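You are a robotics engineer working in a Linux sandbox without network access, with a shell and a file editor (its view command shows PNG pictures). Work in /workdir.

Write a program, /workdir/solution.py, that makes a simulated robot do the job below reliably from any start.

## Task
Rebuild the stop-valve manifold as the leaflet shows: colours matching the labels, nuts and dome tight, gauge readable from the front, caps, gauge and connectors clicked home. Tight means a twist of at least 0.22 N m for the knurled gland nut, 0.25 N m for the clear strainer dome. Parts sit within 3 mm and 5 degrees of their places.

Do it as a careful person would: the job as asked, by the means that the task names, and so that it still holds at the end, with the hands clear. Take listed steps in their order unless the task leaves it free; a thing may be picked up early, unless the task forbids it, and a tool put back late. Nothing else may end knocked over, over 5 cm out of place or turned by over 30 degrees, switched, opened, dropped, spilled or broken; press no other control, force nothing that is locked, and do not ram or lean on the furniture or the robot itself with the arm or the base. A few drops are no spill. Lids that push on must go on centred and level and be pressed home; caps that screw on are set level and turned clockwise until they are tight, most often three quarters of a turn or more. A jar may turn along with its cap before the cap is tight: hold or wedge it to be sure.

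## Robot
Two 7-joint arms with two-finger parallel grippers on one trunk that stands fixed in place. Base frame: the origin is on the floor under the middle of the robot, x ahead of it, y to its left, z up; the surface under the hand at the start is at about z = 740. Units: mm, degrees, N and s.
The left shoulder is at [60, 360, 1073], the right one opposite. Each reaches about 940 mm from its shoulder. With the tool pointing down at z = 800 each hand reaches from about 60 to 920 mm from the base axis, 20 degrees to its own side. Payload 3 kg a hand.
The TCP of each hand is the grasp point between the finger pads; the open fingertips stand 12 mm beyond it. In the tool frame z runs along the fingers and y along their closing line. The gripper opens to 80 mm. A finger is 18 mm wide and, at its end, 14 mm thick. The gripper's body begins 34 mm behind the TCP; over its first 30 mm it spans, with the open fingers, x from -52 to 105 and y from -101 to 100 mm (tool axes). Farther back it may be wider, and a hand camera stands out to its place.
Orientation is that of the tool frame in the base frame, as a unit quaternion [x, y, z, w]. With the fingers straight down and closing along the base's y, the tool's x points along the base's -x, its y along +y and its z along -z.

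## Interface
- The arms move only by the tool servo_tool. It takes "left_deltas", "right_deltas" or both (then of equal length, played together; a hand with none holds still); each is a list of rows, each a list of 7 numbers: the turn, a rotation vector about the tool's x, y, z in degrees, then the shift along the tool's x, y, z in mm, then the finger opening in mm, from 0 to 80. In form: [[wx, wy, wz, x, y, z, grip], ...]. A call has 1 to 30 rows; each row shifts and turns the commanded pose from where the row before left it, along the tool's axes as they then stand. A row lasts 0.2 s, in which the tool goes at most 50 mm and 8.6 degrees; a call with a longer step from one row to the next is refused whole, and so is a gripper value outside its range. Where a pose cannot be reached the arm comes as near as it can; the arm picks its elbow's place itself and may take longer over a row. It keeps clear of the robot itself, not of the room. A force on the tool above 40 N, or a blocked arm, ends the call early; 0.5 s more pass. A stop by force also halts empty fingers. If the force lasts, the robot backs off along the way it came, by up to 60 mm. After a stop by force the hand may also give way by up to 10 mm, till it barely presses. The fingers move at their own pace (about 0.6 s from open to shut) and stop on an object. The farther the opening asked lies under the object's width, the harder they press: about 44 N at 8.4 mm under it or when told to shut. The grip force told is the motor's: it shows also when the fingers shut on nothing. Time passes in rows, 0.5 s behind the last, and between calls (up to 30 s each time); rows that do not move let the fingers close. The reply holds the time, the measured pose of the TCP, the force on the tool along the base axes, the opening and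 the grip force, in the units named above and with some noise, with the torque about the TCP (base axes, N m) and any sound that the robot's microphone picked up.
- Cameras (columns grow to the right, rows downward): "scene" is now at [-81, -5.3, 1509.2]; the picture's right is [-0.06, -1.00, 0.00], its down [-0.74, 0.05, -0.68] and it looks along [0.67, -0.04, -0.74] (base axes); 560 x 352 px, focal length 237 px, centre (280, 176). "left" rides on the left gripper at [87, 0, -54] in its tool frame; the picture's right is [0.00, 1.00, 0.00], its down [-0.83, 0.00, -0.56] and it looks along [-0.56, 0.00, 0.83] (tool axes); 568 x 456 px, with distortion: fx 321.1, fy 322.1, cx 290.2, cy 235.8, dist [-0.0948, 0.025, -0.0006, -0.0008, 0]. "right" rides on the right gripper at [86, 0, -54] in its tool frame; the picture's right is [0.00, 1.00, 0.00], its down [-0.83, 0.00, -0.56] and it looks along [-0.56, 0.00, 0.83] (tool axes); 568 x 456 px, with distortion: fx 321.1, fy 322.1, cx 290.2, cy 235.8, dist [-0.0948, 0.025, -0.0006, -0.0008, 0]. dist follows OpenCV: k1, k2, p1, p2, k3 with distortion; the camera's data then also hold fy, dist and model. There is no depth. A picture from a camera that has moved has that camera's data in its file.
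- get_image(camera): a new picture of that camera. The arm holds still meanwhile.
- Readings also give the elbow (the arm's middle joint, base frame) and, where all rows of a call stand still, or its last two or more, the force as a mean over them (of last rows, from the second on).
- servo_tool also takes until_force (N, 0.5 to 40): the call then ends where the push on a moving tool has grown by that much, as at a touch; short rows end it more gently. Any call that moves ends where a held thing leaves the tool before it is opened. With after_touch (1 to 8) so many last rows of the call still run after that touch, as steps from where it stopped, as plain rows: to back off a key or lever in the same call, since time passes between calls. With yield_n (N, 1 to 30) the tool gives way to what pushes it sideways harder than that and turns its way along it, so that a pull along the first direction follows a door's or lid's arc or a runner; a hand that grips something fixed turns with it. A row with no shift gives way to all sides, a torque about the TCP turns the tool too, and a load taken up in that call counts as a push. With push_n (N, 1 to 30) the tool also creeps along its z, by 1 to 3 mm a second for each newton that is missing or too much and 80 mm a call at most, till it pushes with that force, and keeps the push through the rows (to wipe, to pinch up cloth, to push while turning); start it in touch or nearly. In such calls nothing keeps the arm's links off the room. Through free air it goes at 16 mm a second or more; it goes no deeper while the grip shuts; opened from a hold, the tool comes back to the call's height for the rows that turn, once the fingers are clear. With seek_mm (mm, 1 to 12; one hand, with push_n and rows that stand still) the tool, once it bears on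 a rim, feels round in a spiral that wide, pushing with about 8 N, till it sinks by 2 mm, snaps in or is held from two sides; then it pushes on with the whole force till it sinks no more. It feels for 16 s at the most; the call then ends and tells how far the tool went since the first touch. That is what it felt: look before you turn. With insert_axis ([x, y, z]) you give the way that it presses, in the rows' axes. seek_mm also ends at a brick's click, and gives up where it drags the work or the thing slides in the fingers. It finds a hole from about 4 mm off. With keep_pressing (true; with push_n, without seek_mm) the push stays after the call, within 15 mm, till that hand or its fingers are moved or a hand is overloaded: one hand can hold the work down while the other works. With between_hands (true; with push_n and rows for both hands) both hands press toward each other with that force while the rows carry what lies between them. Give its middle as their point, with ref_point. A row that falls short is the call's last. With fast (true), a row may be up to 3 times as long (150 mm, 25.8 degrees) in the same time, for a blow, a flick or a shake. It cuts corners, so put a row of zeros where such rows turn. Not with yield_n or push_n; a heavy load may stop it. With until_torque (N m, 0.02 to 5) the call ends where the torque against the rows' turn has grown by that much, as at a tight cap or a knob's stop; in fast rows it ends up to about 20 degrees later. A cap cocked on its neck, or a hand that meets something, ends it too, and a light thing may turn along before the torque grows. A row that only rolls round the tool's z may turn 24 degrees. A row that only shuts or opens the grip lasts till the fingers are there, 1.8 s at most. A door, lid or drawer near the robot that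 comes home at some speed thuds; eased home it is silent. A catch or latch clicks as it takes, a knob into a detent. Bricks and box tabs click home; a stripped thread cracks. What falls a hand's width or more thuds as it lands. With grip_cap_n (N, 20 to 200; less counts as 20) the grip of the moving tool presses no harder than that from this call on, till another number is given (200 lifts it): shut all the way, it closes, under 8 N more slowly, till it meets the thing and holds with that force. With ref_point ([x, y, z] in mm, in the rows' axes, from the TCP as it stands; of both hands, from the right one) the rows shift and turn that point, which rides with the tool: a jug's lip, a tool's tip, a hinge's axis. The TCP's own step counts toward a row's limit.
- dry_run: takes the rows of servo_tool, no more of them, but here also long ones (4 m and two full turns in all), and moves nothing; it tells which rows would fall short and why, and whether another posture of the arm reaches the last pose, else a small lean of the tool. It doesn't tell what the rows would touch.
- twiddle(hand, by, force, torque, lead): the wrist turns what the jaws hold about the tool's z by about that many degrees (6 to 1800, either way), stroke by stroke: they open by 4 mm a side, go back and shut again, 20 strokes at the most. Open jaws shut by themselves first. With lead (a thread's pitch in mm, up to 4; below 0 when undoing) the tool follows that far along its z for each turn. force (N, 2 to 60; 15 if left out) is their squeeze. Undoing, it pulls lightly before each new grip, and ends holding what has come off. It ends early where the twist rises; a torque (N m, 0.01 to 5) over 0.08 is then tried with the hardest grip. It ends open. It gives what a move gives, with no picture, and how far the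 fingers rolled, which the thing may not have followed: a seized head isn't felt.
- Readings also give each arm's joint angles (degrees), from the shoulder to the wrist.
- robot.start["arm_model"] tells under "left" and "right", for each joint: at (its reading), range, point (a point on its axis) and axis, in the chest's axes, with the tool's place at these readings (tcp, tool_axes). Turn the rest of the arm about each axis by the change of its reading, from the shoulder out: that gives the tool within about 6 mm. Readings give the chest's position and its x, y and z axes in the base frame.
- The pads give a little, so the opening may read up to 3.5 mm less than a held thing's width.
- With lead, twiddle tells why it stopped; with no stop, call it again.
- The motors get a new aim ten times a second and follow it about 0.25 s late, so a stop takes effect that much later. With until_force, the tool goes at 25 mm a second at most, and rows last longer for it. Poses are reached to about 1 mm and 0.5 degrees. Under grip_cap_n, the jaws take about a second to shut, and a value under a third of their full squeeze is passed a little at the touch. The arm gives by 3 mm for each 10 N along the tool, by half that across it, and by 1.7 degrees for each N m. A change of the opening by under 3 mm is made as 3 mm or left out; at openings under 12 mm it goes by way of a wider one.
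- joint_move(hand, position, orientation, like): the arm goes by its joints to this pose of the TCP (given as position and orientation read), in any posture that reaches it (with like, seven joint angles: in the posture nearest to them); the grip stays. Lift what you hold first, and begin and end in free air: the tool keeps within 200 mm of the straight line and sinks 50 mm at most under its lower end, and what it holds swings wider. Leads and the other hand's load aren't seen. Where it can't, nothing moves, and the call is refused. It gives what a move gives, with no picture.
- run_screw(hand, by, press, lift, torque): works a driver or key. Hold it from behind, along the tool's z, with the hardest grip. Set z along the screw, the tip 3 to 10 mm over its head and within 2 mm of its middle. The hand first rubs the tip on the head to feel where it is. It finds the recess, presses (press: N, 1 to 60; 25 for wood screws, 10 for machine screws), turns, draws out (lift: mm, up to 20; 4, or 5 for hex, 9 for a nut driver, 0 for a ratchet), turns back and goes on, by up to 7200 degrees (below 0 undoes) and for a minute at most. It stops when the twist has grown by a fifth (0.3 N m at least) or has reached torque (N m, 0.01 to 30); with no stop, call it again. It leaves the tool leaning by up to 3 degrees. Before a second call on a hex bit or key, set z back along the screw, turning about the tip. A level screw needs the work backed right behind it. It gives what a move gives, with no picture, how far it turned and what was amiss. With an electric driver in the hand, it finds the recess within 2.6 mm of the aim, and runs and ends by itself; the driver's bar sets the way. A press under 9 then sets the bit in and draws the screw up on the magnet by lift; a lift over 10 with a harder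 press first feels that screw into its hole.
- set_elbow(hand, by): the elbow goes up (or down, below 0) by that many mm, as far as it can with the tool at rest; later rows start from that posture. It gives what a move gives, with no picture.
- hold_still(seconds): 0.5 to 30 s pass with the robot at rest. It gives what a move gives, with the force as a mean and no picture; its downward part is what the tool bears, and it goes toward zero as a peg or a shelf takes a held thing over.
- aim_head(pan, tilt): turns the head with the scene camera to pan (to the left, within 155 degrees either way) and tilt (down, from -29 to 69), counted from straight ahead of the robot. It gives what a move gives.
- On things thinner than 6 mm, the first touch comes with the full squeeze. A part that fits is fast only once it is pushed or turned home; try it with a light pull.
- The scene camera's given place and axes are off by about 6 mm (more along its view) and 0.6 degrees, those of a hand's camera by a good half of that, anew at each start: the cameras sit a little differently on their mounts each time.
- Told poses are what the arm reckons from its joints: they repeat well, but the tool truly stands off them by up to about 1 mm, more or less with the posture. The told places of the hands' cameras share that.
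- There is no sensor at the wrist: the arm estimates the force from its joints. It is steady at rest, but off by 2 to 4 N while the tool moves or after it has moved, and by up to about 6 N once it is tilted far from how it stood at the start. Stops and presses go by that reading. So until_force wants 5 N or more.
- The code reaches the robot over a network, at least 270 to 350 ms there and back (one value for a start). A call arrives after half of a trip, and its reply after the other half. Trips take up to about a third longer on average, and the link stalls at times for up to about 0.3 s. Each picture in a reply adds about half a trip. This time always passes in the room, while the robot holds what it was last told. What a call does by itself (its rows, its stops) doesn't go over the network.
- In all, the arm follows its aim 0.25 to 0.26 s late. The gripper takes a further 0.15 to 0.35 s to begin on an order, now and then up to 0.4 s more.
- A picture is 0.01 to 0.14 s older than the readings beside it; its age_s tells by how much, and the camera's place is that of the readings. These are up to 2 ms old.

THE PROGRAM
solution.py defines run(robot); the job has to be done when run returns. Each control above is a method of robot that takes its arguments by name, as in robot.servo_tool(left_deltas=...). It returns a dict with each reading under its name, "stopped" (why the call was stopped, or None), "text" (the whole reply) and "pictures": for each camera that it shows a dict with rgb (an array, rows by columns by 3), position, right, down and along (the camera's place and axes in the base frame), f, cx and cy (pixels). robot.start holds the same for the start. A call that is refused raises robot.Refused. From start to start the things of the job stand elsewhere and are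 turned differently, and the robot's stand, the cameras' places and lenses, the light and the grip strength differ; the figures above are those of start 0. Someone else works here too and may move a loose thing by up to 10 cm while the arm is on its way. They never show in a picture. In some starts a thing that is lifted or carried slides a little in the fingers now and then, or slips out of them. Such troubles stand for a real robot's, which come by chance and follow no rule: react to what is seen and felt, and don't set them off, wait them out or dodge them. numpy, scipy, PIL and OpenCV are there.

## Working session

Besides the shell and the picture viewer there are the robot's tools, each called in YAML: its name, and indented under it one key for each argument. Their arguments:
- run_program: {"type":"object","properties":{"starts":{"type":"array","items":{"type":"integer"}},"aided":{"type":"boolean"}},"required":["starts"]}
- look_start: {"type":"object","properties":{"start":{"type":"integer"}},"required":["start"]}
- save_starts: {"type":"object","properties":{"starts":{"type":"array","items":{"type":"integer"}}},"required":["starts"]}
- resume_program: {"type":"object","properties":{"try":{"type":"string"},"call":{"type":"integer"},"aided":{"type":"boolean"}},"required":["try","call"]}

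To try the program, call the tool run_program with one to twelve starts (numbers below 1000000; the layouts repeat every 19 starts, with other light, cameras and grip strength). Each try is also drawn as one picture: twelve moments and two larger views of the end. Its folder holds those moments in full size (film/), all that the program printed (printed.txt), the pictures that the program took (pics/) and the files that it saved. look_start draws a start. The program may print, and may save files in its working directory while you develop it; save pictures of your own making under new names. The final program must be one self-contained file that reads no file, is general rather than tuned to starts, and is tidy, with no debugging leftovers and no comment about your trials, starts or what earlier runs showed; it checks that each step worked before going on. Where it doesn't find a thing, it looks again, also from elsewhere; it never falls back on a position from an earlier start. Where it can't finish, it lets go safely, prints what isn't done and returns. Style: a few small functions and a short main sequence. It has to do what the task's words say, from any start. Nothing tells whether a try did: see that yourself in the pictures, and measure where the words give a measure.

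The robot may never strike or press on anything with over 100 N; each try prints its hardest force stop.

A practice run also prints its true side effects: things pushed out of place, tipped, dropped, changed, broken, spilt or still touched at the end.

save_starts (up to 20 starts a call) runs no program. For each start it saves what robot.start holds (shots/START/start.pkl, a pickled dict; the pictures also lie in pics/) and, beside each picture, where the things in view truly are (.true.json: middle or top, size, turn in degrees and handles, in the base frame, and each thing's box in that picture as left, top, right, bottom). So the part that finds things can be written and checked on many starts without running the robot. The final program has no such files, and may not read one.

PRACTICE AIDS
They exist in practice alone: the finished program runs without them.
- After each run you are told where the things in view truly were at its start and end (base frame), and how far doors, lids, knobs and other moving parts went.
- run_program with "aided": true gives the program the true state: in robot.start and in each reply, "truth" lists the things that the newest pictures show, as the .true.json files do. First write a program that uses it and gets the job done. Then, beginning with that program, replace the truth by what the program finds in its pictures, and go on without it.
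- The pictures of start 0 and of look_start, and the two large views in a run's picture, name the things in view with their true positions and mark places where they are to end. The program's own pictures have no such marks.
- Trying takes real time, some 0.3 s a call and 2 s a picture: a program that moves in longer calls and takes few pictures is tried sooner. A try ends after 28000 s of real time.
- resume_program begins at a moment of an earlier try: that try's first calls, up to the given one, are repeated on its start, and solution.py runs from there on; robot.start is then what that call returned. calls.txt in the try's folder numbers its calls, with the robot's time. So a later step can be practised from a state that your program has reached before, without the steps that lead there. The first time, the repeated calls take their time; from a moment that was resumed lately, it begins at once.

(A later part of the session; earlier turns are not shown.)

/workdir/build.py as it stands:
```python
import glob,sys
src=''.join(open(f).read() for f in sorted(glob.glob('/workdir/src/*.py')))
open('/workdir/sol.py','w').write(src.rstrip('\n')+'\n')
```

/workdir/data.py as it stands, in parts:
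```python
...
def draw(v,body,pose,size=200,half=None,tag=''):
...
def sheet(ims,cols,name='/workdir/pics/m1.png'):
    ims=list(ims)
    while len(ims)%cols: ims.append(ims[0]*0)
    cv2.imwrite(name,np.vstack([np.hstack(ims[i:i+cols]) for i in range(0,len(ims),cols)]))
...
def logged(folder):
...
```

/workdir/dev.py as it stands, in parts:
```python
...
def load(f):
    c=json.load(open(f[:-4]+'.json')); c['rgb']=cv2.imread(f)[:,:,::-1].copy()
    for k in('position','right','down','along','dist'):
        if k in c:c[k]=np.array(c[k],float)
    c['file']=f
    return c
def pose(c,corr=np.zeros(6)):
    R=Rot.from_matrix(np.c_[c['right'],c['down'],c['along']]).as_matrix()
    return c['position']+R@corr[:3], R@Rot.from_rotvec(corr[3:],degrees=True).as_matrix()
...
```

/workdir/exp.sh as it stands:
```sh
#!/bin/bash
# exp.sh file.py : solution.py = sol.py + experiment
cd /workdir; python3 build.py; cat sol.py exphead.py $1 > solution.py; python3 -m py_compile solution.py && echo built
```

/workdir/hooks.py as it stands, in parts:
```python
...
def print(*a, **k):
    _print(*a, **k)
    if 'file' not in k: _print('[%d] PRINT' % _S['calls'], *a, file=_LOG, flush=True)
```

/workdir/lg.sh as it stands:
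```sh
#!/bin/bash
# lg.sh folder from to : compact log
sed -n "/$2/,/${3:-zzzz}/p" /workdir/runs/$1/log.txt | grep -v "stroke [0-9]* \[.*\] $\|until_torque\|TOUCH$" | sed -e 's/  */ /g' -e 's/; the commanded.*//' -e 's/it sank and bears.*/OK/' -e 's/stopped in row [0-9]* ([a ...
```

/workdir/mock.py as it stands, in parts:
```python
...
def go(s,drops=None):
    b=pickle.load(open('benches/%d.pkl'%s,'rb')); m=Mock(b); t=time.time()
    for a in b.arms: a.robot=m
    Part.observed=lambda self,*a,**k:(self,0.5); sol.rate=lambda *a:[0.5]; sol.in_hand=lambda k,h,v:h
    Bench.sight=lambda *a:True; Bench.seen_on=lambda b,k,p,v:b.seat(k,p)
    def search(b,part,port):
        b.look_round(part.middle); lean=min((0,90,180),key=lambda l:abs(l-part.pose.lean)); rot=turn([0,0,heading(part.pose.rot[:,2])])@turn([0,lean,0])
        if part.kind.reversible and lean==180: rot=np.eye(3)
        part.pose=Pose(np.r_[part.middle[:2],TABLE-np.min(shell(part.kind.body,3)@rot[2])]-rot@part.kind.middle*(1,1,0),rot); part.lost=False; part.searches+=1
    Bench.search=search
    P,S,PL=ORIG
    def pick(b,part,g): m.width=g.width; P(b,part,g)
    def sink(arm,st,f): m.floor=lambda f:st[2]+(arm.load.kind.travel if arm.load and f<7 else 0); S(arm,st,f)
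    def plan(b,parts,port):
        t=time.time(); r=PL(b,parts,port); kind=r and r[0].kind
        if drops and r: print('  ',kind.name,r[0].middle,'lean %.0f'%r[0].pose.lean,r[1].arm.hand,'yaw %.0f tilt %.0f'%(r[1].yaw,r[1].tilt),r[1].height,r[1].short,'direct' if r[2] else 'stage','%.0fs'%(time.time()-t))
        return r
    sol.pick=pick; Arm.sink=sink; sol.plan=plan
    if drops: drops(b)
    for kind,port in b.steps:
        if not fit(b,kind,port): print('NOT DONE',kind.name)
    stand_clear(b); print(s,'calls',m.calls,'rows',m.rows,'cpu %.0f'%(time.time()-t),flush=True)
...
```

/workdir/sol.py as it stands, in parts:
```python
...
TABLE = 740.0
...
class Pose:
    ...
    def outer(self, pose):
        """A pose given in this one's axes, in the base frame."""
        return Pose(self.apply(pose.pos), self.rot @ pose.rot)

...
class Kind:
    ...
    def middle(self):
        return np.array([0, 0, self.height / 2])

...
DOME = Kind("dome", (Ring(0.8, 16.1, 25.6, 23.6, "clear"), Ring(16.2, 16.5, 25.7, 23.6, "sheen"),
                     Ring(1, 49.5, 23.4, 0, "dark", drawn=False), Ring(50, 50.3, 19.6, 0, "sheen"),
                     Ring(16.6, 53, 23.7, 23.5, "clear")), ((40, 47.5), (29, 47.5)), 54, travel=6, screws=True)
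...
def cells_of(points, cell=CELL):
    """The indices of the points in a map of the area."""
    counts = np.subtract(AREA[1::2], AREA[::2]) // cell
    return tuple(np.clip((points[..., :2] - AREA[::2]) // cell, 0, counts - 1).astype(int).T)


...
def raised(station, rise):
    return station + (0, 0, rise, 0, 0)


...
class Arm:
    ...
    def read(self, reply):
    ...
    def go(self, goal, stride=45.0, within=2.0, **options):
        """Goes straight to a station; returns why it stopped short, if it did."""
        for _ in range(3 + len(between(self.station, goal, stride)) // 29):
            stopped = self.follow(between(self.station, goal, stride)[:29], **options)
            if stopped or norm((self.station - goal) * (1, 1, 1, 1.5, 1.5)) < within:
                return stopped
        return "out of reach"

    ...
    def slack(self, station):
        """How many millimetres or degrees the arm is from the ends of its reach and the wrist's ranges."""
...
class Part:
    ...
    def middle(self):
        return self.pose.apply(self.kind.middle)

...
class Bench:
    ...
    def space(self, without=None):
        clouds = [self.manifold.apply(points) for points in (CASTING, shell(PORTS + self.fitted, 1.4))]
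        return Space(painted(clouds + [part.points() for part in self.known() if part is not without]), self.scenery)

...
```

```bash
cd /workdir && grep -n "PLAN\|PRINT" runs/027_start8/log.txt | head -30; ./lg.sh 027_start8 "PLAN blue" "PLAN gland" | head -60
```

```text
2:[54] PLAN red cartridge (0, 0) [745.3 156.5 740.4] lean 0 left yaw 15 tilt 0 h 33  t=66 cpu 1s J3 [-2, -5]
13:[73] PLAN blue cartridge (0, -66) [939.1 176.4 742. ] lean 0 left yaw 0 tilt 40 h 46 STAGE t=133 cpu 0s J3 [21, -5]
18:[88] PRINT blue cartridge: the left arm stopped: out of reach
19:[92] PRINT blue cartridge: the left arm stopped: out of reach
20:[96] PRINT blue cartridge: the left arm stopped: out of reach
21:[100] PRINT blue cartridge: the left arm stopped: out of reach
22:[104] PRINT blue cartridge: the left arm stopped: out of reach
23:[108] PRINT blue cartridge: the left arm stopped: out of reach
24:[112] PRINT blue cartridge: the left arm stopped: out of reach
25:[116] PRINT blue cartridge: the left arm stopped: out of reach
26:[120] PRINT blue cartridge: the left arm stopped: out of reach
27:[124] PRINT blue cartridge: the left arm stopped: out of reach
28:[128] PRINT blue cartridge: the left arm stopped: out of reach
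29:[132] PRINT blue cartridge: the left arm stopped: out of reach
30:[136] PRINT blue cartridge: the left arm stopped: out of reach
31:[140] PRINT blue cartridge: the left arm stopped: out of reach
32:[140] PRINT Not done: blue cartridge
33:[144] PRINT green cartridge: the left arm stopped: out of reach
34:[148] PRINT green cartridge: the left arm stopped: out of reach
35:[152] PRINT green cartridge: the left arm stopped: out of reach
36:[156] PRINT green cartridge: the left arm stopped: out of reach
37:[160] PRINT green cartridge: the left arm stopped: out of reach
38:[164] PRINT green cartridge: the left arm stopped: out of reach
39:[168] PRINT green cartridge: the left arm stopped: out of reach
40:[172] PRINT green cartridge: the left arm stopped: out of reach
41:[176] PRINT green cartridge: the left arm stopped: out of reach
42:[180] PRINT green cartridge: the left arm stopped: out of reach
43:[184] PRINT green cartridge: the left arm stopped: out of reach
44:[188] PRINT green cartridge: the left arm stopped: out of reach
45:[192] PRINT green cartridge: the left arm stopped: out of reach
[73] PLAN blue cartridge (0, -66) [939.1 176.4 742. ] lean 0 left yaw 0 tilt 40 h 46 STAGE t=133 cpu 0s J3 [21, -5]
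[76] seen #30 [937.8 176.3 742. ] lean 0 spin 0 rate 0.50 last 0.50 err [-2.2 0.3 1.8]
[78] seen #31 [940.4 176.3 739.4] lean 0 spin 0 rate 0.56 last 0.53 err [ 0.4 0.3 -0.8]
[80] seen #32 [939.9 176.2 739.8] lean 0 spin 0 rate 0.47 last 0.24 err [-0.1 0.2 -0.4]
[81] held [27.1 0.4 41.3] [-40.1 -0.5] gap 8.5
[88] PRINT blue cartridge: the left arm stopped: out of reach
[92] PRINT blue cartridge: the left arm stopped: out of reach
[96] PRINT blue cartridge: the left arm stopped: out of reach
[100] PRINT blue cartridge: the left arm stopped: out of reach
[104] PRINT blue cartridge: the left arm stopped: out of reach
[108] PRINT blue cartridge: the left arm stopped: out of reach
[112] PRINT blue cartridge: the left arm stopped: out of reach
[116] PRINT blue cartridge: the left arm stopped: out of reach
[120] PRINT blue cartridge: the left arm stopped: out of reach
[124] PRINT blue cartridge: the left arm stopped: out of reach
[128] PRINT blue cartridge: the left arm stopped: out of reach
[132] PRINT blue cartridge: the left arm stopped: out of reach
[136] PRINT blue cartridge: the left arm stopped: out of reach
[140] PRINT blue cartridge: the left arm stopped: out of reach
[140] PRINT Not done: blue cartridge
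[144] PRINT green cartridge: the left arm stopped: out of reach
[148] PRINT green cartridge: the left arm stopped: out of reach
[152] PRINT green cartridge: the left arm stopped: out of reach
[156] PRINT green cartridge: the left arm stopped: out of reach
[160] PRINT green cartridge: the left arm stopped: out of reach
[164] PRINT green cartridge: the left arm stopped: out of reach
[168] PRINT green cartridge: the left arm stopped: out of reach
[172] PRINT green cartridge: the left arm stopped: out of reach
[176] PRINT green cartridge: the left arm stopped: out of reach
[180] PRINT green cartridge: the left arm stopped: out of reach
[184] PRINT green cartridge: the left arm stopped: out of reach
[188] PRINT green cartridge: the left arm stopped: out of reach
[192] PRINT green cartridge: the left arm stopped: out of reach
[196] PRINT green cartridge: the left arm stopped: out of reach
[196] PRINT Not done: green cartridge
[200] PRINT gland nut: the left arm stopped: out of reach
[204] PRINT gland nut: the left arm stopped: out of reach
[208] PRINT gland nut: the left arm stopped: out of reach
[212] PRINT gland nut: the left arm stopped: out of reach
[216] PRINT gland nut: the left arm stopped: out of reach
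[220] PRINT gland nut: the left arm stopped: out of reach
[224] PRINT gland nut: the left arm stopped: out of reach
[228] PRINT gland nut: the left arm stopped: out of reach
[232] PRINT gland nut: the left arm stopped: out of reach
[236] PRINT gland nut: the left arm stopped: out of reach
[240] PRINT gland nut: the left arm stopped: out of reach
[244] PRINT gland nut: the left arm stopped: out of reach
[248] PRINT gland nut: the left arm stopped: out of reach
[252] PRINT gland nut: the left arm stopped: out of reach
[252] PRINT Not done: gland nut
[252] PRINT Not done: gland nut
[252] PRINT Not done: gland nut
[252] PRINT Not done: handwheel
[252] PRINT Not done: handwheel
[252] PRINT Not done: handwheel
[252] PRINT Not done: red cap
[252] PRINT Not done: blue cap
[252] PRINT Not done: green cap
[256] PRINT sealing ring: the left arm stopped: out of reach
[260] PRINT sealing ring: the left arm stopped: out of reach
```

```bash
cd /workdir && ./lg.sh 027_start11 "PLAN dome" "PLAN connector" | head -90
```

```text
[459] PLAN dome (0, 130) [776.6 138.9 745.1] lean 0 left yaw -15 tilt 0 h 40 t=971 cpu 0s J3 [7, 18]
[463] seen #109 [776.5 139.7 745.1] lean 0 spin 0 rate 0.41 last 0.41 
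[465] seen #110 [775.5 139.5 747.4] lean 0 spin 0 rate 0.35 last 0.29 
[467] seen #111 [775.3 139.3 746.4] lean 0 spin 0 rate 0.30 last 0.17 
[468] held [ 0.2 0. 43.4] [ 0.2 -0. ] gap 45.9
[473] inhand #113 r 0.11 SLID [2. 0. 0.2] [ 1. -0.] r 0.25
[473] port [651.1 17.3 740.1] moved [-2. -0.1 -0.4] yaw -1.13 rate 0.52
[476] sink 6 short 18.8 side [ 0.5 -0.8] yaw -30 tilt -1.6
[477] {'push_n': 10, 'seek_mm': 4} [649.9 18.4 850.5] F [0.3 0.9 1.8] gap 45.7 went: [-4.0, 3.3, -5.8] | : OK
[478] {'push_n': 10, 'seek_mm': 4} [649.9 18.5 850.5] F [0.5 0.5 1. ] gap 45.7 went: [-0.1, 0.0, 0.0] | : OK
[481] {} [656.7 17.6 961.7] F [-0.2 -0.1 -1.7] gap 0.0 : the held thing left the tool
[481] PRINT dome: it slipped out of the fingers
[481] SEARCH dome [654.5 18.6 944.6]
[492] port [651.1 17.3 740.1] moved [0. 0. 0.] yaw -1.13 rate 0.07
[492] INSPECT #118 dome rise -1.5 rate 0.00 [False, False] 
[492] cands 0.35 [648. 39. 802.] L0; 0.33 [647. 39. 813.] L180; 0.14 [647. 38. 815.] L91; 0.12 [647. 37. 814.] L90; 0.09 [736. 72. 752.] L180;
[549] cands 0.33 [646. 38. 806.] L6; 0.30 [647. 38. 816.] L180; 0.15 [646. 38. 814.] L90; 0.14 [657. 40. 816.] L86; 0.13 [650. 36. 815.] L91;
[559] port [651.1 17.3 740.1] moved [0. 0. 0.] yaw -1.13 rate 0.09
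[559] INSPECT #147 dome rise -3.0 rate 0.00 [False, False] 
[559] cands 0.33 [647. 39. 805.] L3; 0.32 [648. 39. 814.] L180; 0.12 [649. 40. 813.] L92; 0.12 [646. 39. 816.] L91; 0.09 [643. 37. 812.] L87;
[559] FOUND [647.6 38.9 814. ] lean 180 #147
[559] truth []
[559] PLAN dome (0, 130) [647.6 38.9 840.5] lean 180 left yaw -90 tilt 40 h 40 STAGE t=1178 cpu 12s J3 [139, 8]
[562] seen #148 [650.9 43.5 840.5] lean 180 spin 180 rate 0.15 last 0.15 
[562] PRINT dome: it is not where it was seen
[566] SEARCH dome [647.6 38.9 814. ]
[577] port [651.1 17.3 740.1] moved [0. 0. 0.] yaw -1.13 rate 0.11
[577] INSPECT #153 dome rise -3.0 rate 0.00 [False, False] 
[577] cands 0.34 [649. 39. 803.] L0; 0.32 [648. 39. 814.] L180; 0.13 [648. 41. 814.] L92; 0.11 [635. 40. 815.] L86; 0.07 [733. 68. 765.] L173;
[577] FOUND [647.7 39. 814.1] lean 180 #153
[577] truth []
[577] PLAN dome (0, 130) [647.7 39. 840.6] lean 180 left yaw -90 tilt 40 h 40 STAGE t=1235 cpu 12s J3 [59, 8]
[580] seen #154 [647.2 42.8 840.6] lean 180 spin 180 rate 0.17 last 0.17 
[580] PRINT dome: it is not where it was seen
[583] SEARCH dome [647.7 39. 814.1]
[594] port [651.1 17.3 740.1] moved [0. 0. 0.] yaw -1.13 rate 0.11
[594] INSPECT #159 dome rise -3.0 rate 0.00 [False, False] 
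[594] cands 0.33 [648. 38. 806.] L3; 0.32 [648. 39. 815.] L180; 0.14 [649. 40. 814.] L93; 0.11 [635. 40. 816.] L85; 0.08 [733. 69. 765.] L172;
[594] FOUND [647.8 38.9 814.5] lean 180 #159
[594] truth []
[594] PLAN dome (0, 130) [647.8 38.9 841. ] lean 180 left yaw -90 tilt 40 h 40 STAGE t=1290 cpu 12s J3 [58, 8]
[597] seen #160 [647.8 42.8 841. ] lean 177 spin -180 rate 0.16 last 0.16 
[597] PRINT dome: it is not where it was seen
[601] PLAN none 0
[601] PRINT dome: none is seen where a hand can take it
[601] PRINT Not done: dome
[601] PLAN gauge (0, 63) [ 735.2 -258.6 745.6] lean 0 right yaw -60 tilt 0 h 42 t=1327 cpu 1s J3 [0, 8]
[604] seen #161 [ 735.4 -258.2 745.6] lean 0 spin 1 rate 0.52 last 0.53 
[606] seen #162 [ 735.3 -257.5 748.1] lean 0 spin -0 rate 0.57 last 0.51 
[608] seen #163 [ 735.4 -257.7 747.7] lean 0 spin -0 rate 0.55 last 0.45 
[609] held [-0.3 0. 45.9] [ 0.1 -0.1] gap 38.4
[615] inhand #165 r 0.41 
[615] port [649.8 -49.7 740.1] moved [0. 0. 0.] yaw -1.13 rate 0.02
[615] PRINT gauge: the manifold is not where it was seen
[620] SET DOWN [410.2 29.7 761.2] lean 0 lost False [410. 28.7 841.1 59.8 -0.3]
[677] PLAN gauge (0, 63) [410.2 29.7 740. ] lean 0 right yaw 75 tilt 0 h 36 t=1441 cpu 1s J3 [21, 128]
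[681] seen #190 [410.8 29.8 740. ] lean 0 spin 120 rate 0.46 last 0.46 
[683] seen #191 [410.7 30.3 739.3] lean 0 spin 119 rate 0.51 last 0.48 
[685] seen #192 [410.4 29.7 740.2] lean 0 spin 119 rate 0.46 last 0.39 
[686] held [ 0.7 0.2 38.3] [-0.4 -0.3] gap 38.9
[691] inhand #194 r 0.39 
[691] port [648.4 -28.1 740.5] moved [-0.1 1.1 1.2] yaw 0.66 rate 0.21
[694] sink 6 short 0.8 side [0.5 0.1] yaw -44 tilt 0.4
[695] sink 28 short -0.4 side [ 0.2 -0.1] yaw -43 tilt 0.2
[700] PLAN connector (-58, 0) [ 735.7 -193.4 746.7] lean 0 right yaw 150 tilt 0 h 41 t=1521 cpu 1s J3 [21, 1]
```

```bash
cd /workdir && ls runs/027_start8 | head; sed -n 78,100p runs/027_start8/calls.txt | cut -c1-330; sed -n 455,482p runs/027_start11/calls.txt | cut -c1-250; grep -n "port \[" runs/027_start11/log.txt | cut -c1-120
```

```text
calls.txt
film
film.png
log.txt
pics
printed.txt
solution.py
views.pkl
78 142.7 s get_image
79 146.4 s servo_tool
80 146.9 s get_image
81 148.7 s servo_tool
82 150.6 s servo_tool
83 154.2 s servo_tool
84 157.3 s servo_tool
85 159.6 s servo_tool
86 161.1 s servo_tool
87 162.2 s servo_tool
88 163.3 s servo_tool
89 165.0 s servo_tool
90 166.3 s servo_tool
91 167.4 s servo_tool
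92 168.5 s servo_tool
93 170.1 s servo_tool
94 171.4 s servo_tool
95 172.4 s servo_tool
96 173.6 s servo_tool
97 175.3 s servo_tool
98 176.5 s servo_tool
99 177.5 s servo_tool
100 178.6 s servo_tool
455 964.2 s servo_tool
456 967.8 s servo_tool
457 969.1 s servo_tool
458 970.8 s servo_tool
459 971.2 s get_image
460 976.2 s servo_tool
461 980.3 s servo_tool
462 981.8 s servo_tool
463 982.2 s get_image
464 986.2 s servo_tool
465 986.6 s get_image
466 989.9 s servo_tool
467 990.3 s get_image
468 992.6 s servo_tool
469 994.8 s servo_tool
470 997.4 s servo_tool
471 997.8 s get_image
472 1000.8 s servo_tool
473 1001.2 s get_image
474 1003.4 s servo_tool
475 1004.8 s servo_tool
476 1009.5 s servo_tool
477 1019.1 s servo_tool
478 1023.1 s servo_tool
479 1024.6 s servo_tool
480 1025.9 s servo_tool
481 1027.4 s servo_tool
482 1030.9 s servo_tool
8:[67]   port [ 650.7 -111.3  739.7] moved [-0.8  0.8  0.9] yaw 0.07 rate 0.51
11:[73]   port [ 650.9 -111.2  739.7] moved [0.2 0.1 0. ] yaw 0.13 rate 0.51
19:[87]   port [ 652.  -178.3  740.4] moved [ 1.  -1.1  0.6] yaw 0.20 rate 0.42
22:[93]   port [ 651.7 -178.   740.4] moved [-0.3  0.3  0. ] yaw 0.21 rate 0.43
30:[106]   port [ 653.4 -244.1  740.1] moved [ 1.5 -0.1 -0.3] yaw -0.06 rate 0.48
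34:[113]   port [ 652.5 -243.8  740.1] moved [-0.9  0.3  0. ] yaw -0.07 rate 0.46
42:[126]   port [ 651.8 -112.1  739.8] moved [-0.9 -0.3 -0.3] yaw 0.37 rate 0.39
68:[193]   port [ 651.8 -178.3  740.3] moved [-0.4 -0.2  0.5] yaw 0.14 rate 0.35
86:[242]   port [ 651.5 -244.6  740.2] moved [-0.5 -0.3 -0.1] yaw -0.07 rate 0.40
103:[291]   port [ 650.4 -112.4  740.4] moved [-1.2  0.2  0.3] yaw -0.07 rate 0.32
106:[297]   port [ 650.7 -112.7  740.4] moved [ 0.3 -0.3  0. ] yaw -0.08 rate 0.39
114:[312]   port [ 651.5 -178.8  740. ] moved [ 0.8 -0.2 -0.5] yaw -0.13 rate 0.40
118:[319]   port [ 651.6 -178.6  740. ] moved [0.1 0.2 0. ] yaw -0.12 rate 0.44
126:[332]   port [ 651.5 -245.   739.9] moved [ 0.1 -0.4 -0. ] yaw -0.34 rate 0.40
129:[338]   port [ 651.4 -244.8  739.9] moved [-0.1  0.2  0. ] yaw -0.37 rate 0.51
137:[352]   port [ 650.7 -112.3  740. ] moved [-1.6  0.5  0. ] yaw -0.06 rate 0.50
148:[372]   port [ 651.5 -178.9  740.1] moved [ 0.9 -0.6  0.1] yaw 0.03 rate 0.61
160:[394]   port [ 651.2 -245.   740.5] moved [-0.3 -0.1  0.4] yaw -0.06 rate 0.60
171:[415]   port [652.   17.2 740.7] moved [0.5 0.3 0.2] yaw -0.30 rate 0.34
184:[439]   port [651.9  17.4 740.7] moved [-0.1  0.2  0. ] yaw -0.14 rate 0.37
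192:[452]   port [652.9  17.3 740.5] moved [ 1.  -0.1 -0.2] yaw -0.91 rate 0.49
196:[459]   port [653.2  17.4 740.5] moved [0.3 0.1 0. ] yaw -1.16 rate 0.40
204:[473]   port [651.1  17.3 740.1] moved [-2.  -0.1 -0.4] yaw -1.13 rate 0.52
212:[492]   port [651.1  17.3 740.1] moved [0. 0. 0.] yaw -1.13 rate 0.07
216:[559]   port [651.1  17.3 740.1] moved [0. 0. 0.] yaw -1.13 rate 0.09
225:[577]   port [651.1  17.3 740.1] moved [0. 0. 0.] yaw -1.13 rate 0.11
234:[594]   port [651.1  17.3 740.1] moved [0. 0. 0.] yaw -1.13 rate 0.11
251:[615]   port [649.8 -49.7 740.1] moved [0. 0. 0.] yaw -1.13 rate 0.02
261:[691]   port [648.4 -28.1 740.5] moved [-0.1  1.1  1.2] yaw 0.66 rate 0.21
272:[714]   port [591.3 -91.8 740.3] moved [ 0.2  0.  -0.2] yaw 0.52 rate 0.53
283:[735]   port [ 592.4 -157.5  740.3] moved [ 0.5  0.2 -0. ] yaw 0.76 rate 0.56
294:[756]   port [ 593.8 -224.3  740.2] moved [ 0.5 -0.8 -0.1] yaw 0.99 rate 0.49
```

```bash
cd /workdir && cat data.py; ls runs/027_start11/pics | sed -n 215,245p
```

```text
import glob,pickle,json,re,numpy as np,cv2
def folder(s): return [d for d in glob.glob('/workdir/runs/01[012]_start*') if d.endswith('start%d'%s)][0]
def survey(s):
    d=folder(s); S=pickle.load(open(d+'/survey.pkl','rb'))
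    fs=[f for f in sorted(glob.glob(d+'/pics/*.png')) if not f.split('/')[-1].startswith('000') and 'scene' not in f]
    assert len(fs)==len(S['log'])
    T={}
    for f,l in zip(fs,S['log']):
        l['pic']['rgb']=cv2.imread(f)[:,:,::-1].copy(); l['file']=f
        for t in l['truth']: T[(t['name'],tuple(t['centre']))]=t
    for t in S['scene_truth']: T[(t['name'],tuple(t['centre']))]=t
    return S['log'],list(T.values()),S['model']
def views(s,n=12):
    from sol import View,paper_white,Pose
    log,T,m=survey(s); M=pickle.load(open('/workdir/mounts2.pkl','rb'))
    V={h:[View(l['pic'],Pose(l['pos'],l['rot']),l['gap'],M[s,h],None) for l in log if l['hand']==h][:n] for h in('left','right')}
    for h in V:
        w=paper_white(V[h][:12])
        for v in V[h]: v.white=w
    return V,T
def draw(v,body,pose,size=200,half=None,tag=''):
    import sol
    pts,px,n=sol.edge_pixels(v,body,pose); c=(px.min(0)+px.max(0))/2; r=half or int(np.ptp(px,axis=0).max()/2*1.25+4)
    k=size/(2*r); A=np.array([[-k,0,size/2+k*c[0]],[0,-k,size/2+k*c[1]]])
    im=cv2.warpAffine((255*(v.rgb[:,:,::-1]/255)**.75).astype(np.uint8),A,(size,size),flags=cv2.INTER_CUBIC)
    ok=sol.sample(v.mask,px)>.99
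    for p,o in zip(px@A[:,:2].T+A[:,2],ok): cv2.circle(im,(int(p[0]*8),int(p[1]*8)),6,(0,255,0) if o else (255,0,255),-1,cv2.LINE_AA,3)
    cv2.putText(im,tag,(2,11),0,.38,(0,255,255))
    return im
def sheet(ims,cols,name='/workdir/pics/m1.png'):
    ims=list(ims)
    while len(ims)%cols: ims.append(ims[0]*0)
    cv2.imwrite(name,np.vstack([np.hstack(ims[i:i+cols]) for i in range(0,len(ims),cols)]))
def body_of(n):
    import sol
    c=n.split()[0]
    return sol.cartridge_body(c) if 'cartridge' in n else sol.cap_body(c) if 'cap' in n else sol.NUT if 'nut' in n else sol.WHEEL if 'wheel' in n else sol.SEAL if 'ring' in n else sol.CONNECTOR if 'conn' in n else sol.STRAINER if 'gauze' in n else sol.DOME if 'dome' in n else sol.GAUGE
def run13():
    from sol import View,Pose
    L=pickle.load(open('/workdir/runs/013_start11/log.pkl','rb')); M=pickle.load(open('/workdir/mounts2.pkl','rb'))
    fs=[f for f in sorted(glob.glob('/workdir/runs/013_start11/pics/*.png')) if not f.split('/')[-1].startswith('000')]
    V,T=views(11); out=[]
    for l,f in zip(L,fs):
        l['pic']['rgb']=cv2.imread(f)[:,:,::-1].copy()
        out.append(View(l['pic'],Pose(l['pos'],l['rot']),l['gap'],M[11,l['hand']],V[l['hand']][0].white))
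    return out,L
def logged(folder):
    import sol
    L=pickle.load(open('/workdir/runs/'+folder+'/views.pkl','rb'))
    fs=[f for f in sorted(glob.glob('/workdir/runs/'+folder+'/pics/*.png'),key=lambda f:int(f.split('/')[-1].split('_')[0])) if not f.split('/')[-1].startswith('000')]
    assert len(fs)==len(L['views']),(len(fs),len(L['views']))
    last={l['hand']:l for l in L['views']}
    def get(i):
        l=L['views'][i]; pic=dict(l['pic'],rgb=cv2.imread(fs[i])[:,:,::-1].copy())
        v=sol.View(pic,sol.Pose(*l['tool']),l['gap'],last[l['hand']]['mount'],last[l['hand']]['white']); v.truth=l['truth']; v.number=i
        return v
    return L,get
def kind_named(name):
    import sol
    return {k.name:k for k,_ in sol.leaflet(('red','blue','green'))}[name]
def true_pose(truths,kind,near):
    import sol
    c=[t for t in truths if kind.name.split()[-1] in t['name'] and not('dome' in t['name'] and kind.name=='strainer') and 'thumb' not in t['name']]
    if not c: return None
    t=min(c,key=lambda t:np.linalg.norm(t['centre'][:2]-near[:2]))
    if np.linalg.norm(t['centre'][:2]-near[:2])>8: return None
    return sol.Pose(np.array([*t['centre'][:2],t['foot_top_z'][0]],float)),t
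494_right.json
494_right.png
496_right.json
496_right.png
500_right.json
500_right.png
502_right.json
502_right.png
509_right.json
509_right.png
513_left.json
513_left.png
515_left.json
515_left.png
517_left.json
517_left.png
522_left.json
522_left.png
524_left.json
524_left.png
535_left.json
535_left.png
537_left.json
537_left.png
539_left.json
539_left.png
541_left.json
541_left.png
543_left.json
543_left.png
552_left.json
```

View /workdir/runs/027_start11/film.png

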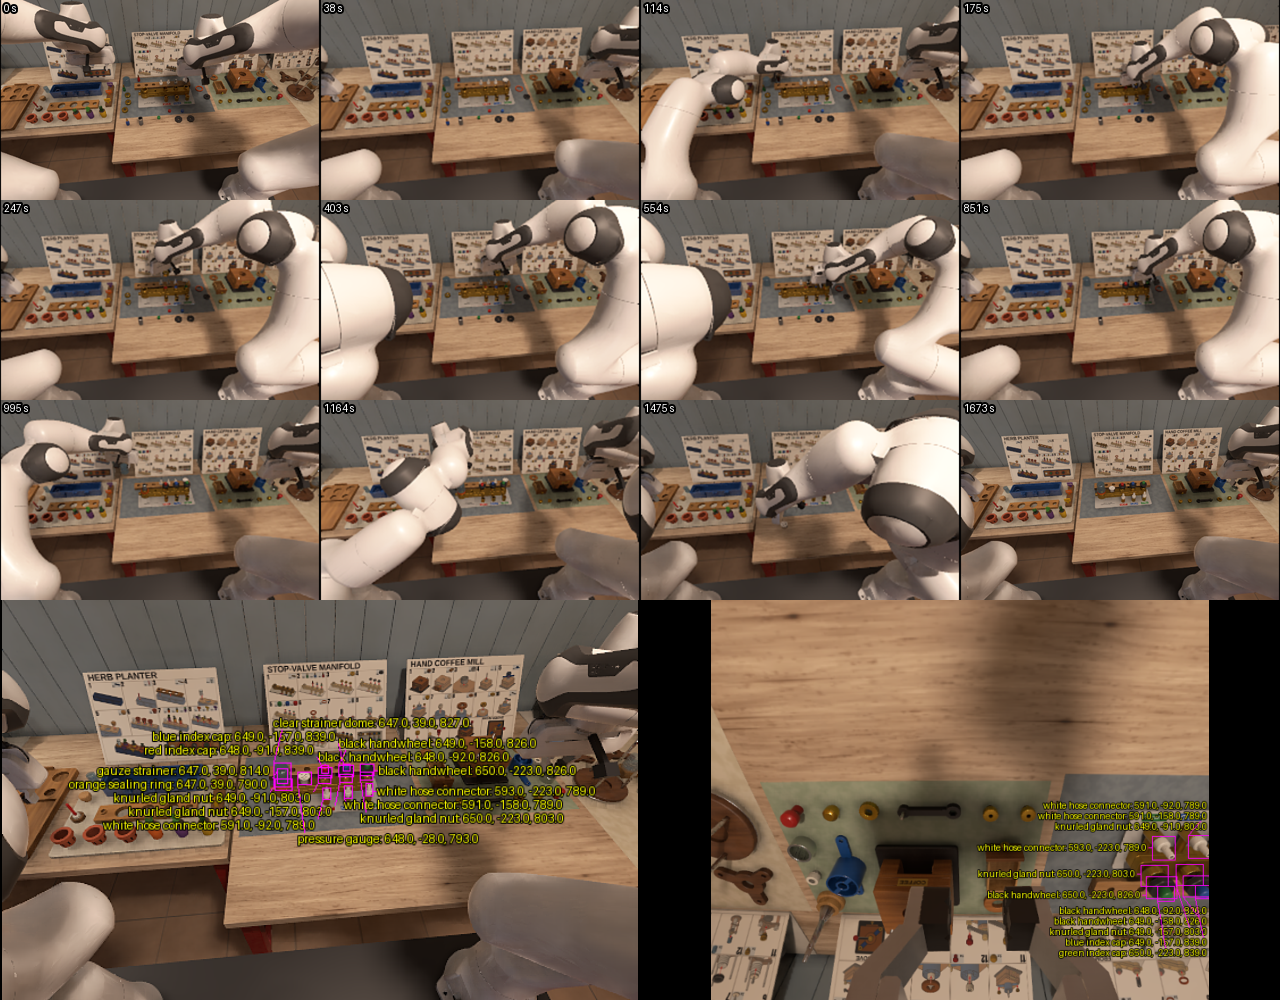

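```bash
cd /workdir && cat > t40.py <<'X'
from data import *; from sol import *
L,get=logged('027_start11')
ev=[e for e in L['events'] if e['what']=='inhand' and e['kind']=='dome'][0]
ims=[]
for i in (111,112,113):
    v=get(i); ims.append(draw(v,DOME.body,v.tool.outer(Pose(*ev['pose'])),420,half=150,tag=str(i)))
sheet(ims,3)
for i in (113,114): print([(t['name'],t['centre'],t.get('tilt')) for t in get(i).truth if 'dome' in t['name'] or 'gauze' in t['name'] or 'ring' in t['name']])
X
python3 t40.py
```

```text
[('orange sealing ring', [652.0, 17.0, 790.0], 0), ('gauze strainer', [652.0, 17.0, 814.0], 0)]
[('orange sealing ring', [647.0, 39.0, 790.0], 0), ('gauze strainer', [647.0, 39.0, 814.0], 0)]
```

View /workdir/pics/m1.png

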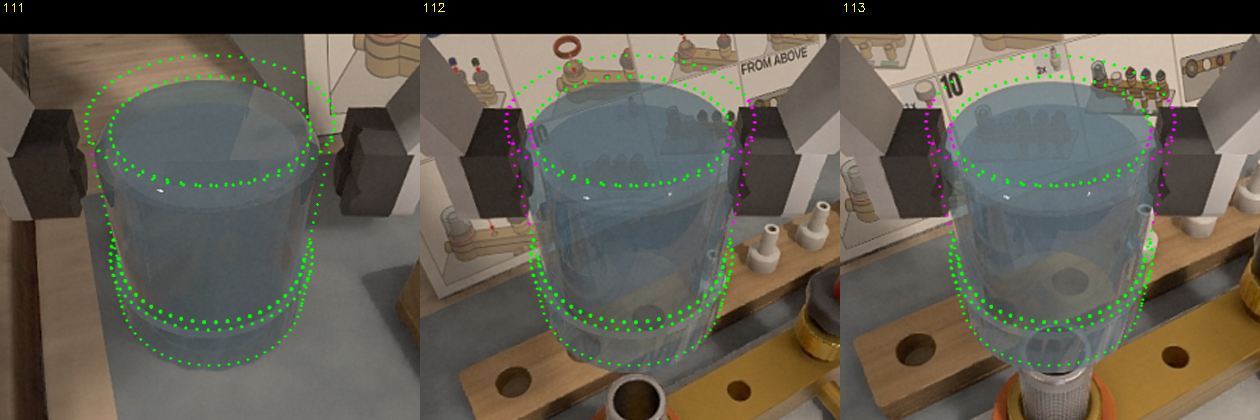

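```bash
cd /workdir && cat exphead.py; cat > e9.py <<'X'
def run(robot):
    np.set_printoptions(precision=1, suppress=True, linewidth=200)
    a=Arm(robot,'left'); print(a.station,a.joints,robot.start['left_elbow'],a.slack(a.station)); print(robot.start['text'][:900])
    print([(j['range']) for j in robot.start['arm_model']['left']['joints']] if 'arm_model' in robot.start else '')
X
./exp.sh e9.py
```

```text
np.set_printoptions(precision=2, suppress=True, linewidth=200)
import re as _re, time as _time
class R:
    def __init__(s, r): s._r = r; s.start = r.start; s.Refused = r.Refused; s.quiet = False
    def __getattr__(s, name):
        def f(**k):
            t = _time.time(); r = getattr(s._r, name)(**k); s.last = r
            h = k.get('hand') or k.get('camera') or ('left' if 'left_deltas' in k else 'right')
            if name != 'get_image' and not s.quiet:
                extra = [l for l in r['text'].split('\n') if any(w in l for w in ('heard', 'stopped', 'rolled', 'first touch', 'seek', 'felt'))]
                rot = Rotation.from_quat(r[h + '_orientation']).as_matrix()
                print('%.0fs/%.0f' % (r['clock'], _time.time() - t), name[:5], {a: b for a, b in k.items() if 'deltas' not in a and a not in ('hand', 'insert_axis')}, np.array(r[h + '_position']), 'yaw %.0f' % (heading(rot[:, 1]) - 90), 'F', np.array(r[h + '_force']), 'Tz', r[h + '_ft_torque'][2], 'gap', r[h + '_finger_gap'], r[h + '_grip_force'], ' | '.join(extra).replace('the force on the tool changed by as much as was asked', 'TOUCH')[:130])
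            return r
        return f
    def truth(s, hand, *words):
        r = s.get_image(camera=hand)
        print('   truth', [(t['name'][-12:], list(map(float, t['centre'])), t.get('tilt'), t.get('yaw')) for t in r.get('truth', []) if any(w in t['name'] for w in words)])
built
```

resume_program:
  try: "027_start8"
  call: 88

```text
start 8: the program crashed; ended at 164 s after 0 calls; force stops 0; side effects: manifold blue cartridge is still touched; picture: runs/028_start8/film.png
truly, at the start (base frame, mm): red valve cartridge middle [745.0, 157.0, 767.0], turned 176.0 degrees; black handwheel middle [521.0, -256.0, 746.0], turned 15.0 degrees; blue valve cartridge middle [940.0, 176.0, 767.0], turned -68.0 degrees; black handwheel middle [561.0, -343.0, 746.0], turned -35.0 degrees; green valve cartridge middle [848.0, 1.0, 767.0], turned 9.0 degrees; black handwheel middle [640.0, -374.0, 746.0], turned -105.0 degrees; orange sealing ring middle [789.0, -365.0, 744.0], turned -69.0 degrees; gauze strainer middle [806.0, 129.0, 768.0], turned -81.0 degrees; knurled gland nut middle [552.0, 92.0, 747.0], turned -118.0 degrees; red index cap middle [541.0, -5.0, 747.0], turned -9.0 degrees; white hose connector middle [793.0, -92.0, 771.0], turned -92.0 degrees; knurled gland nut middle [652.0, 144.0, 747.0], turned -80.0 degrees; blue index cap middle [511.0, -55.0, 747.0], turned -78.0 degrees; white hose connector middle [792.0, -142.0, 771.0], turned -92.0 degrees; knurled gland nut middle [712.0, 109.0, 747.0], turned -97.0 degrees; green index cap middle [521.0, -105.0, 747.0], turned -17.0 degrees
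truly, at the end (base frame, mm): red valve cartridge middle [701.0, -111.0, 813.0], turned 134.0 degrees; black handwheel middle [521.0, -256.0, 746.0], turned 15.0 degrees; blue valve cartridge middle [431.0, 129.0, 799.0], turned -129.0 degrees; black handwheel middle [561.0, -343.0, 746.0], turned -35.0 degrees; green valve cartridge middle [848.0, 1.0, 767.0], turned 9.0 degrees; black handwheel middle [640.0, -374.0, 746.0], turned -105.0 degrees; orange sealing ring middle [789.0, -365.0, 744.0], turned -69.0 degrees; gauze strainer middle [806.0, 129.0, 768.0], turned -81.0 degrees; knurled gland nut middle [552.0, 92.0, 747.0], turned -118.0 degrees; red index cap middle [541.0, -5.0, 747.0], turned -9.0 degrees; white hose connector middle [793.0, -92.0, 771.0], turned -92.0 degrees; knurled gland nut middle [652.0, 144.0, 747.0], turned -80.0 degrees; white hose connector middle [792.0, -142.0, 771.0], turned -92.0 degrees; knurled gland nut middle [712.0, 109.0, 747.0], turned -97.0 degrees; green index cap middle [521.0, -105.0, 747.0], turned -17.0 degrees; white hose connector middle [790.0, -192.0, 771.0], turned -92.0 degrees
[427.2 134.7 820.9 -60.3  40.1] [-37.1, 40.4, 53.4, 162.7, -3.6, -33.1, -54.8] [292.9, 453.1, 1282.2] 19.48505644104972
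clock: 163.3
left_position: [427.2, 134.7, 820.9]
left_orientation: [0.471, 0.813, -0.174, 0.296]
left_force: [2.6, -0.3, 2.0]
left_ft_torque: [0.32, 0.25, -0.16]
left_finger_gap: 8.5
left_grip_force: 37.7
left_joint angles: [-37.1, 40.4, 53.4, 162.7, -3.6, -33.1, -54.8]
left_elbow: [292.9, 453.1, 1282.2]
left hand out of reach, approached as far as the arm can: row 1 (row 1: joint 6 at its end (1 is at the shoulder); short by 12.0 mm and 0.0 degrees)
right_position: [380.2, -539.0, 1057.8]
right_orientation: [0.003, 1.0, 0.002, 0.003]
right_force: [-1.0, -1.3, 0.2]
right_ft_torque: [0.12, -0.27, -0.21]
right_finger_gap: 79.9
right_grip_force: 0.1
right_joint angles: [-24.1, -31.8, -5.0, 151.7, -2.7, 59.8, -26.7]
right_elbow: [-31.1, -327.0, 1385.0]
left joints allow a turn about the tool's z of: [170.0, -180.0]
chest position: [0.1, 0.1, 1072.9]
chest axes: [[1.0, 0.0, -0.0001], [0.0, 1
Traceback (most recent call last):
  File "solution.py", line 1568, in run
    print([(j['range']) for j in robot.start['arm_model']['left']['joints']] if 'arm_model' in robot.start else '')
                                 ~~~~~~~~~~~~~~~~~~~~~~~~~~~~~~~~^^^^^^^^^^
KeyError: 'joints'
```

```bash
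cd /workdir && cat > e9.py <<'X'
def run(robot):
    np.set_printoptions(precision=1, suppress=True, linewidth=200)
    a=Arm(robot,'left'); a.opening=0
    m=robot.start['arm_model']['left']; print({k:(v if k!='x' else 0) for k,v in m.items()} if isinstance(m,dict) else m)
    for by in (150,150):
        r=robot.set_elbow(hand='left',by=by); a.read(r); print(r['clock'],a.station,a.joints,r['left_elbow'],r['stopped'],[l for l in r['text'].split('\n') if 'elbow' in l or 'reach' in l])
    print(a.go(raised(a.station,-12)),a.station,a.joints)
    print(a.go(np.array([431,129,795,-60,40.])),a.station,a.joints)
X
./exp.sh e9.py
```

```text
built
```

resume_program:
  try: "027_start8"
  call: 88

```text
start 8: the program ran to its end; ended at 172 s after 8 calls; force stops 0; side effects: manifold blue cartridge is still touched; picture: runs/029_start8/film.png
truly, at the start (base frame, mm): red valve cartridge middle [745.0, 157.0, 767.0], turned 176.0 degrees; black handwheel middle [521.0, -256.0, 746.0], turned 15.0 degrees; blue valve cartridge middle [940.0, 176.0, 767.0], turned -68.0 degrees; black handwheel middle [561.0, -343.0, 746.0], turned -35.0 degrees; green valve cartridge middle [848.0, 1.0, 767.0], turned 9.0 degrees; black handwheel middle [640.0, -374.0, 746.0], turned -105.0 degrees; orange sealing ring middle [789.0, -365.0, 744.0], turned -69.0 degrees; gauze strainer middle [806.0, 129.0, 768.0], turned -81.0 degrees; knurled gland nut middle [552.0, 92.0, 747.0], turned -118.0 degrees; red index cap middle [541.0, -5.0, 747.0], turned -9.0 degrees; white hose connector middle [793.0, -92.0, 771.0], turned -92.0 degrees; knurled gland nut middle [652.0, 144.0, 747.0], turned -80.0 degrees; blue index cap middle [511.0, -55.0, 747.0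], turned -78.0 degrees; white hose connector middle [792.0, -142.0, 771.0], turned -92.0 degrees; knurled gland nut middle [712.0, 109.0, 747.0], turned -97.0 degrees; green index cap middle [521.0, -105.0, 747.0], turned -17.0 degrees
truly, at the end (base frame, mm): red valve cartridge middle [701.0, -111.0, 813.0], turned 134.0 degrees; black handwheel middle [521.0, -256.0, 746.0], turned 15.0 degrees; blue valve cartridge middle [432.0, 127.0, 789.0], turned -130.0 degrees; black handwheel middle [561.0, -343.0, 746.0], turned -35.0 degrees; green valve cartridge middle [848.0, 1.0, 767.0], turned 9.0 degrees; black handwheel middle [640.0, -374.0, 746.0], turned -105.0 degrees; orange sealing ring middle [789.0, -365.0, 744.0], turned -69.0 degrees; gauze strainer middle [806.0, 129.0, 768.0], turned -81.0 degrees; knurled gland nut middle [552.0, 92.0, 747.0], turned -118.0 degrees; red index cap middle [541.0, -5.0, 747.0], turned -9.0 degrees; white hose connector middle [793.0, -92.0, 771.0], turned -92.0 degrees; knurled gland nut middle [652.0, 144.0, 747.0], turned -80.0 degrees; blue index cap middle [511.0, -55.0, 747.0], turned -78.0 degrees; white hose connector middle [792.0, -142.0, 771.0], turned -92.0 degrees; knurled gland nut middle [712.0, 109.0, 747.0], turned -97.0 degrees; green index cap middle [521.0, -105.0, 747.0], turned -17.0 degrees
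{'at': [9.94, 13.53, 5.3, 103.74, -1.4, 62.79, 15.7], 'range': [[-164.0, 164.0], [-99.0, 99.0], [-164.0, 164.0], [6.0, 174.0], [-164.0, 164.0], [-33.0, 179.0], [-209.0, 119.0]], 'point': [[60.0, 360.0, 0.0], [60.0, 360.0, 0.0], [132.8, 347.2, 307.2], [210.2, 325.9, 288.0], [575.7, 225.1, 185.8], [575.7, 225.1, 185.8], [660.4, 201.2, 78.8]], 'axis': [[0.0, 0.0, -1.0], [0.1726, 0.985, 0.0], [-0.2305, 0.0404, -0.9722], [0.2604, 0.9653, -0.0216], [-0.856, 0.2411, 0.4573], [0.2712, 0.9625, 0.0001], [0.0001, -0.0001, 1.0]], 'slides': [False, False, False, False, False, False, False], 'tcp': [660.4, 201.2, -21.2], 'tool_axes': [[-1.0, 0.0006, 0.0001], [0.0006, 1.0, 0.0001], [-0.0001, 0.0001, -1.0]]}
164.4 [427.  134.7 820.9 -60.3  40.1] [-37.1, 40.4, 53.5, 162.7, -3.6, -33.1, -54.8] [292.9, 453.1, 1282.2] None ['left_elbow: [292.9, 453.1, 1282.2]', 'left hand out of reach, approached as far as the arm can: row 1', 'right_elbow: [-31.1, -327.0, 1385.0]']
165.7 [427.1 134.7 820.9 -60.3  40.1] [-37.1, 40.4, 53.5, 162.7, -3.6, -33.1, -54.8] [292.9, 453.1, 1282.2] None ['left_elbow: [292.9, 453.1, 1282.2]', 'left hand out of reach, approached as far as the arm can: row 1', 'right_elbow: [-31.1, -327.0, 1385.0]']
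out of reach [427.4 135.4 815.8 -60.8  39.7] [-38.8, 42.8, 55.1, 162.2, -0.1, -32.4, -59.7]
out of reach [428.7 133.6 811.  -60.8  39.7] [-36.0, 42.4, 52.1, 161.5, -3.1, -32.9, -56.7]
```

```bash
cd /workdir && cat > t41.py <<'X'
from data import *; from sol import *
import sys
np.set_printoptions(precision=1,suppress=True,linewidth=200)
ims=[]
for s,xy in ((17,(895,178)),(18,(925,-364)),(0,(949,304)),(8,(940,176))):
    b=pickle.load(open('benches/%d.pkl'%s,'rb')); p=min(b.loose,key=lambda p:norm(p.middle[:2]-xy))
    sp=b.space(); i,j=cells_of(p.middle)
    H=np.pad(sp.heights,100)[i+100-90:i+100+70,j+100-80:j+100+80]
    im=cv2.applyColorMap(np.uint8(np.clip((H-TABLE)*255/200,0,255)),cv2.COLORMAP_TURBO)[::-1,::-1]
    im=cv2.resize(im,None,fx=2,fy=2,interpolation=0); cv2.putText(im,str(s),(3,12),0,.4,(255,255,255)); ims.append(im)
    print(s,b.manifold.pos,p.kind.name,p.pose.pos,[(q.kind.name,q.pose.pos.round()) for q in b.loose if q is not p and norm(q.middle-p.middle)<150])
sheet(ims,4)
X
python3 t41.py
```

```text
17 [650.7 -61.5 739.2] blue cartridge [894.7 177.6 739. ] [('green cartridge', array([804., 115., 740.])), ('dome', array([813., 186., 738.]))]
18 [ 701.5 -112.   738.9] sealing ring [ 924.8 -363.6  740.8] [('handwheel', array([ 830., -397.,  741.]))]
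0 [700.8  37.7 739.9] strainer [948.4 303.2 740.1] []
8 [ 700.8 -111.9  739.5] blue cartridge [939.3 176.  740.9] [('strainer', array([806., 129., 739.])), ('dome', array([867., 145., 740.]))]
```

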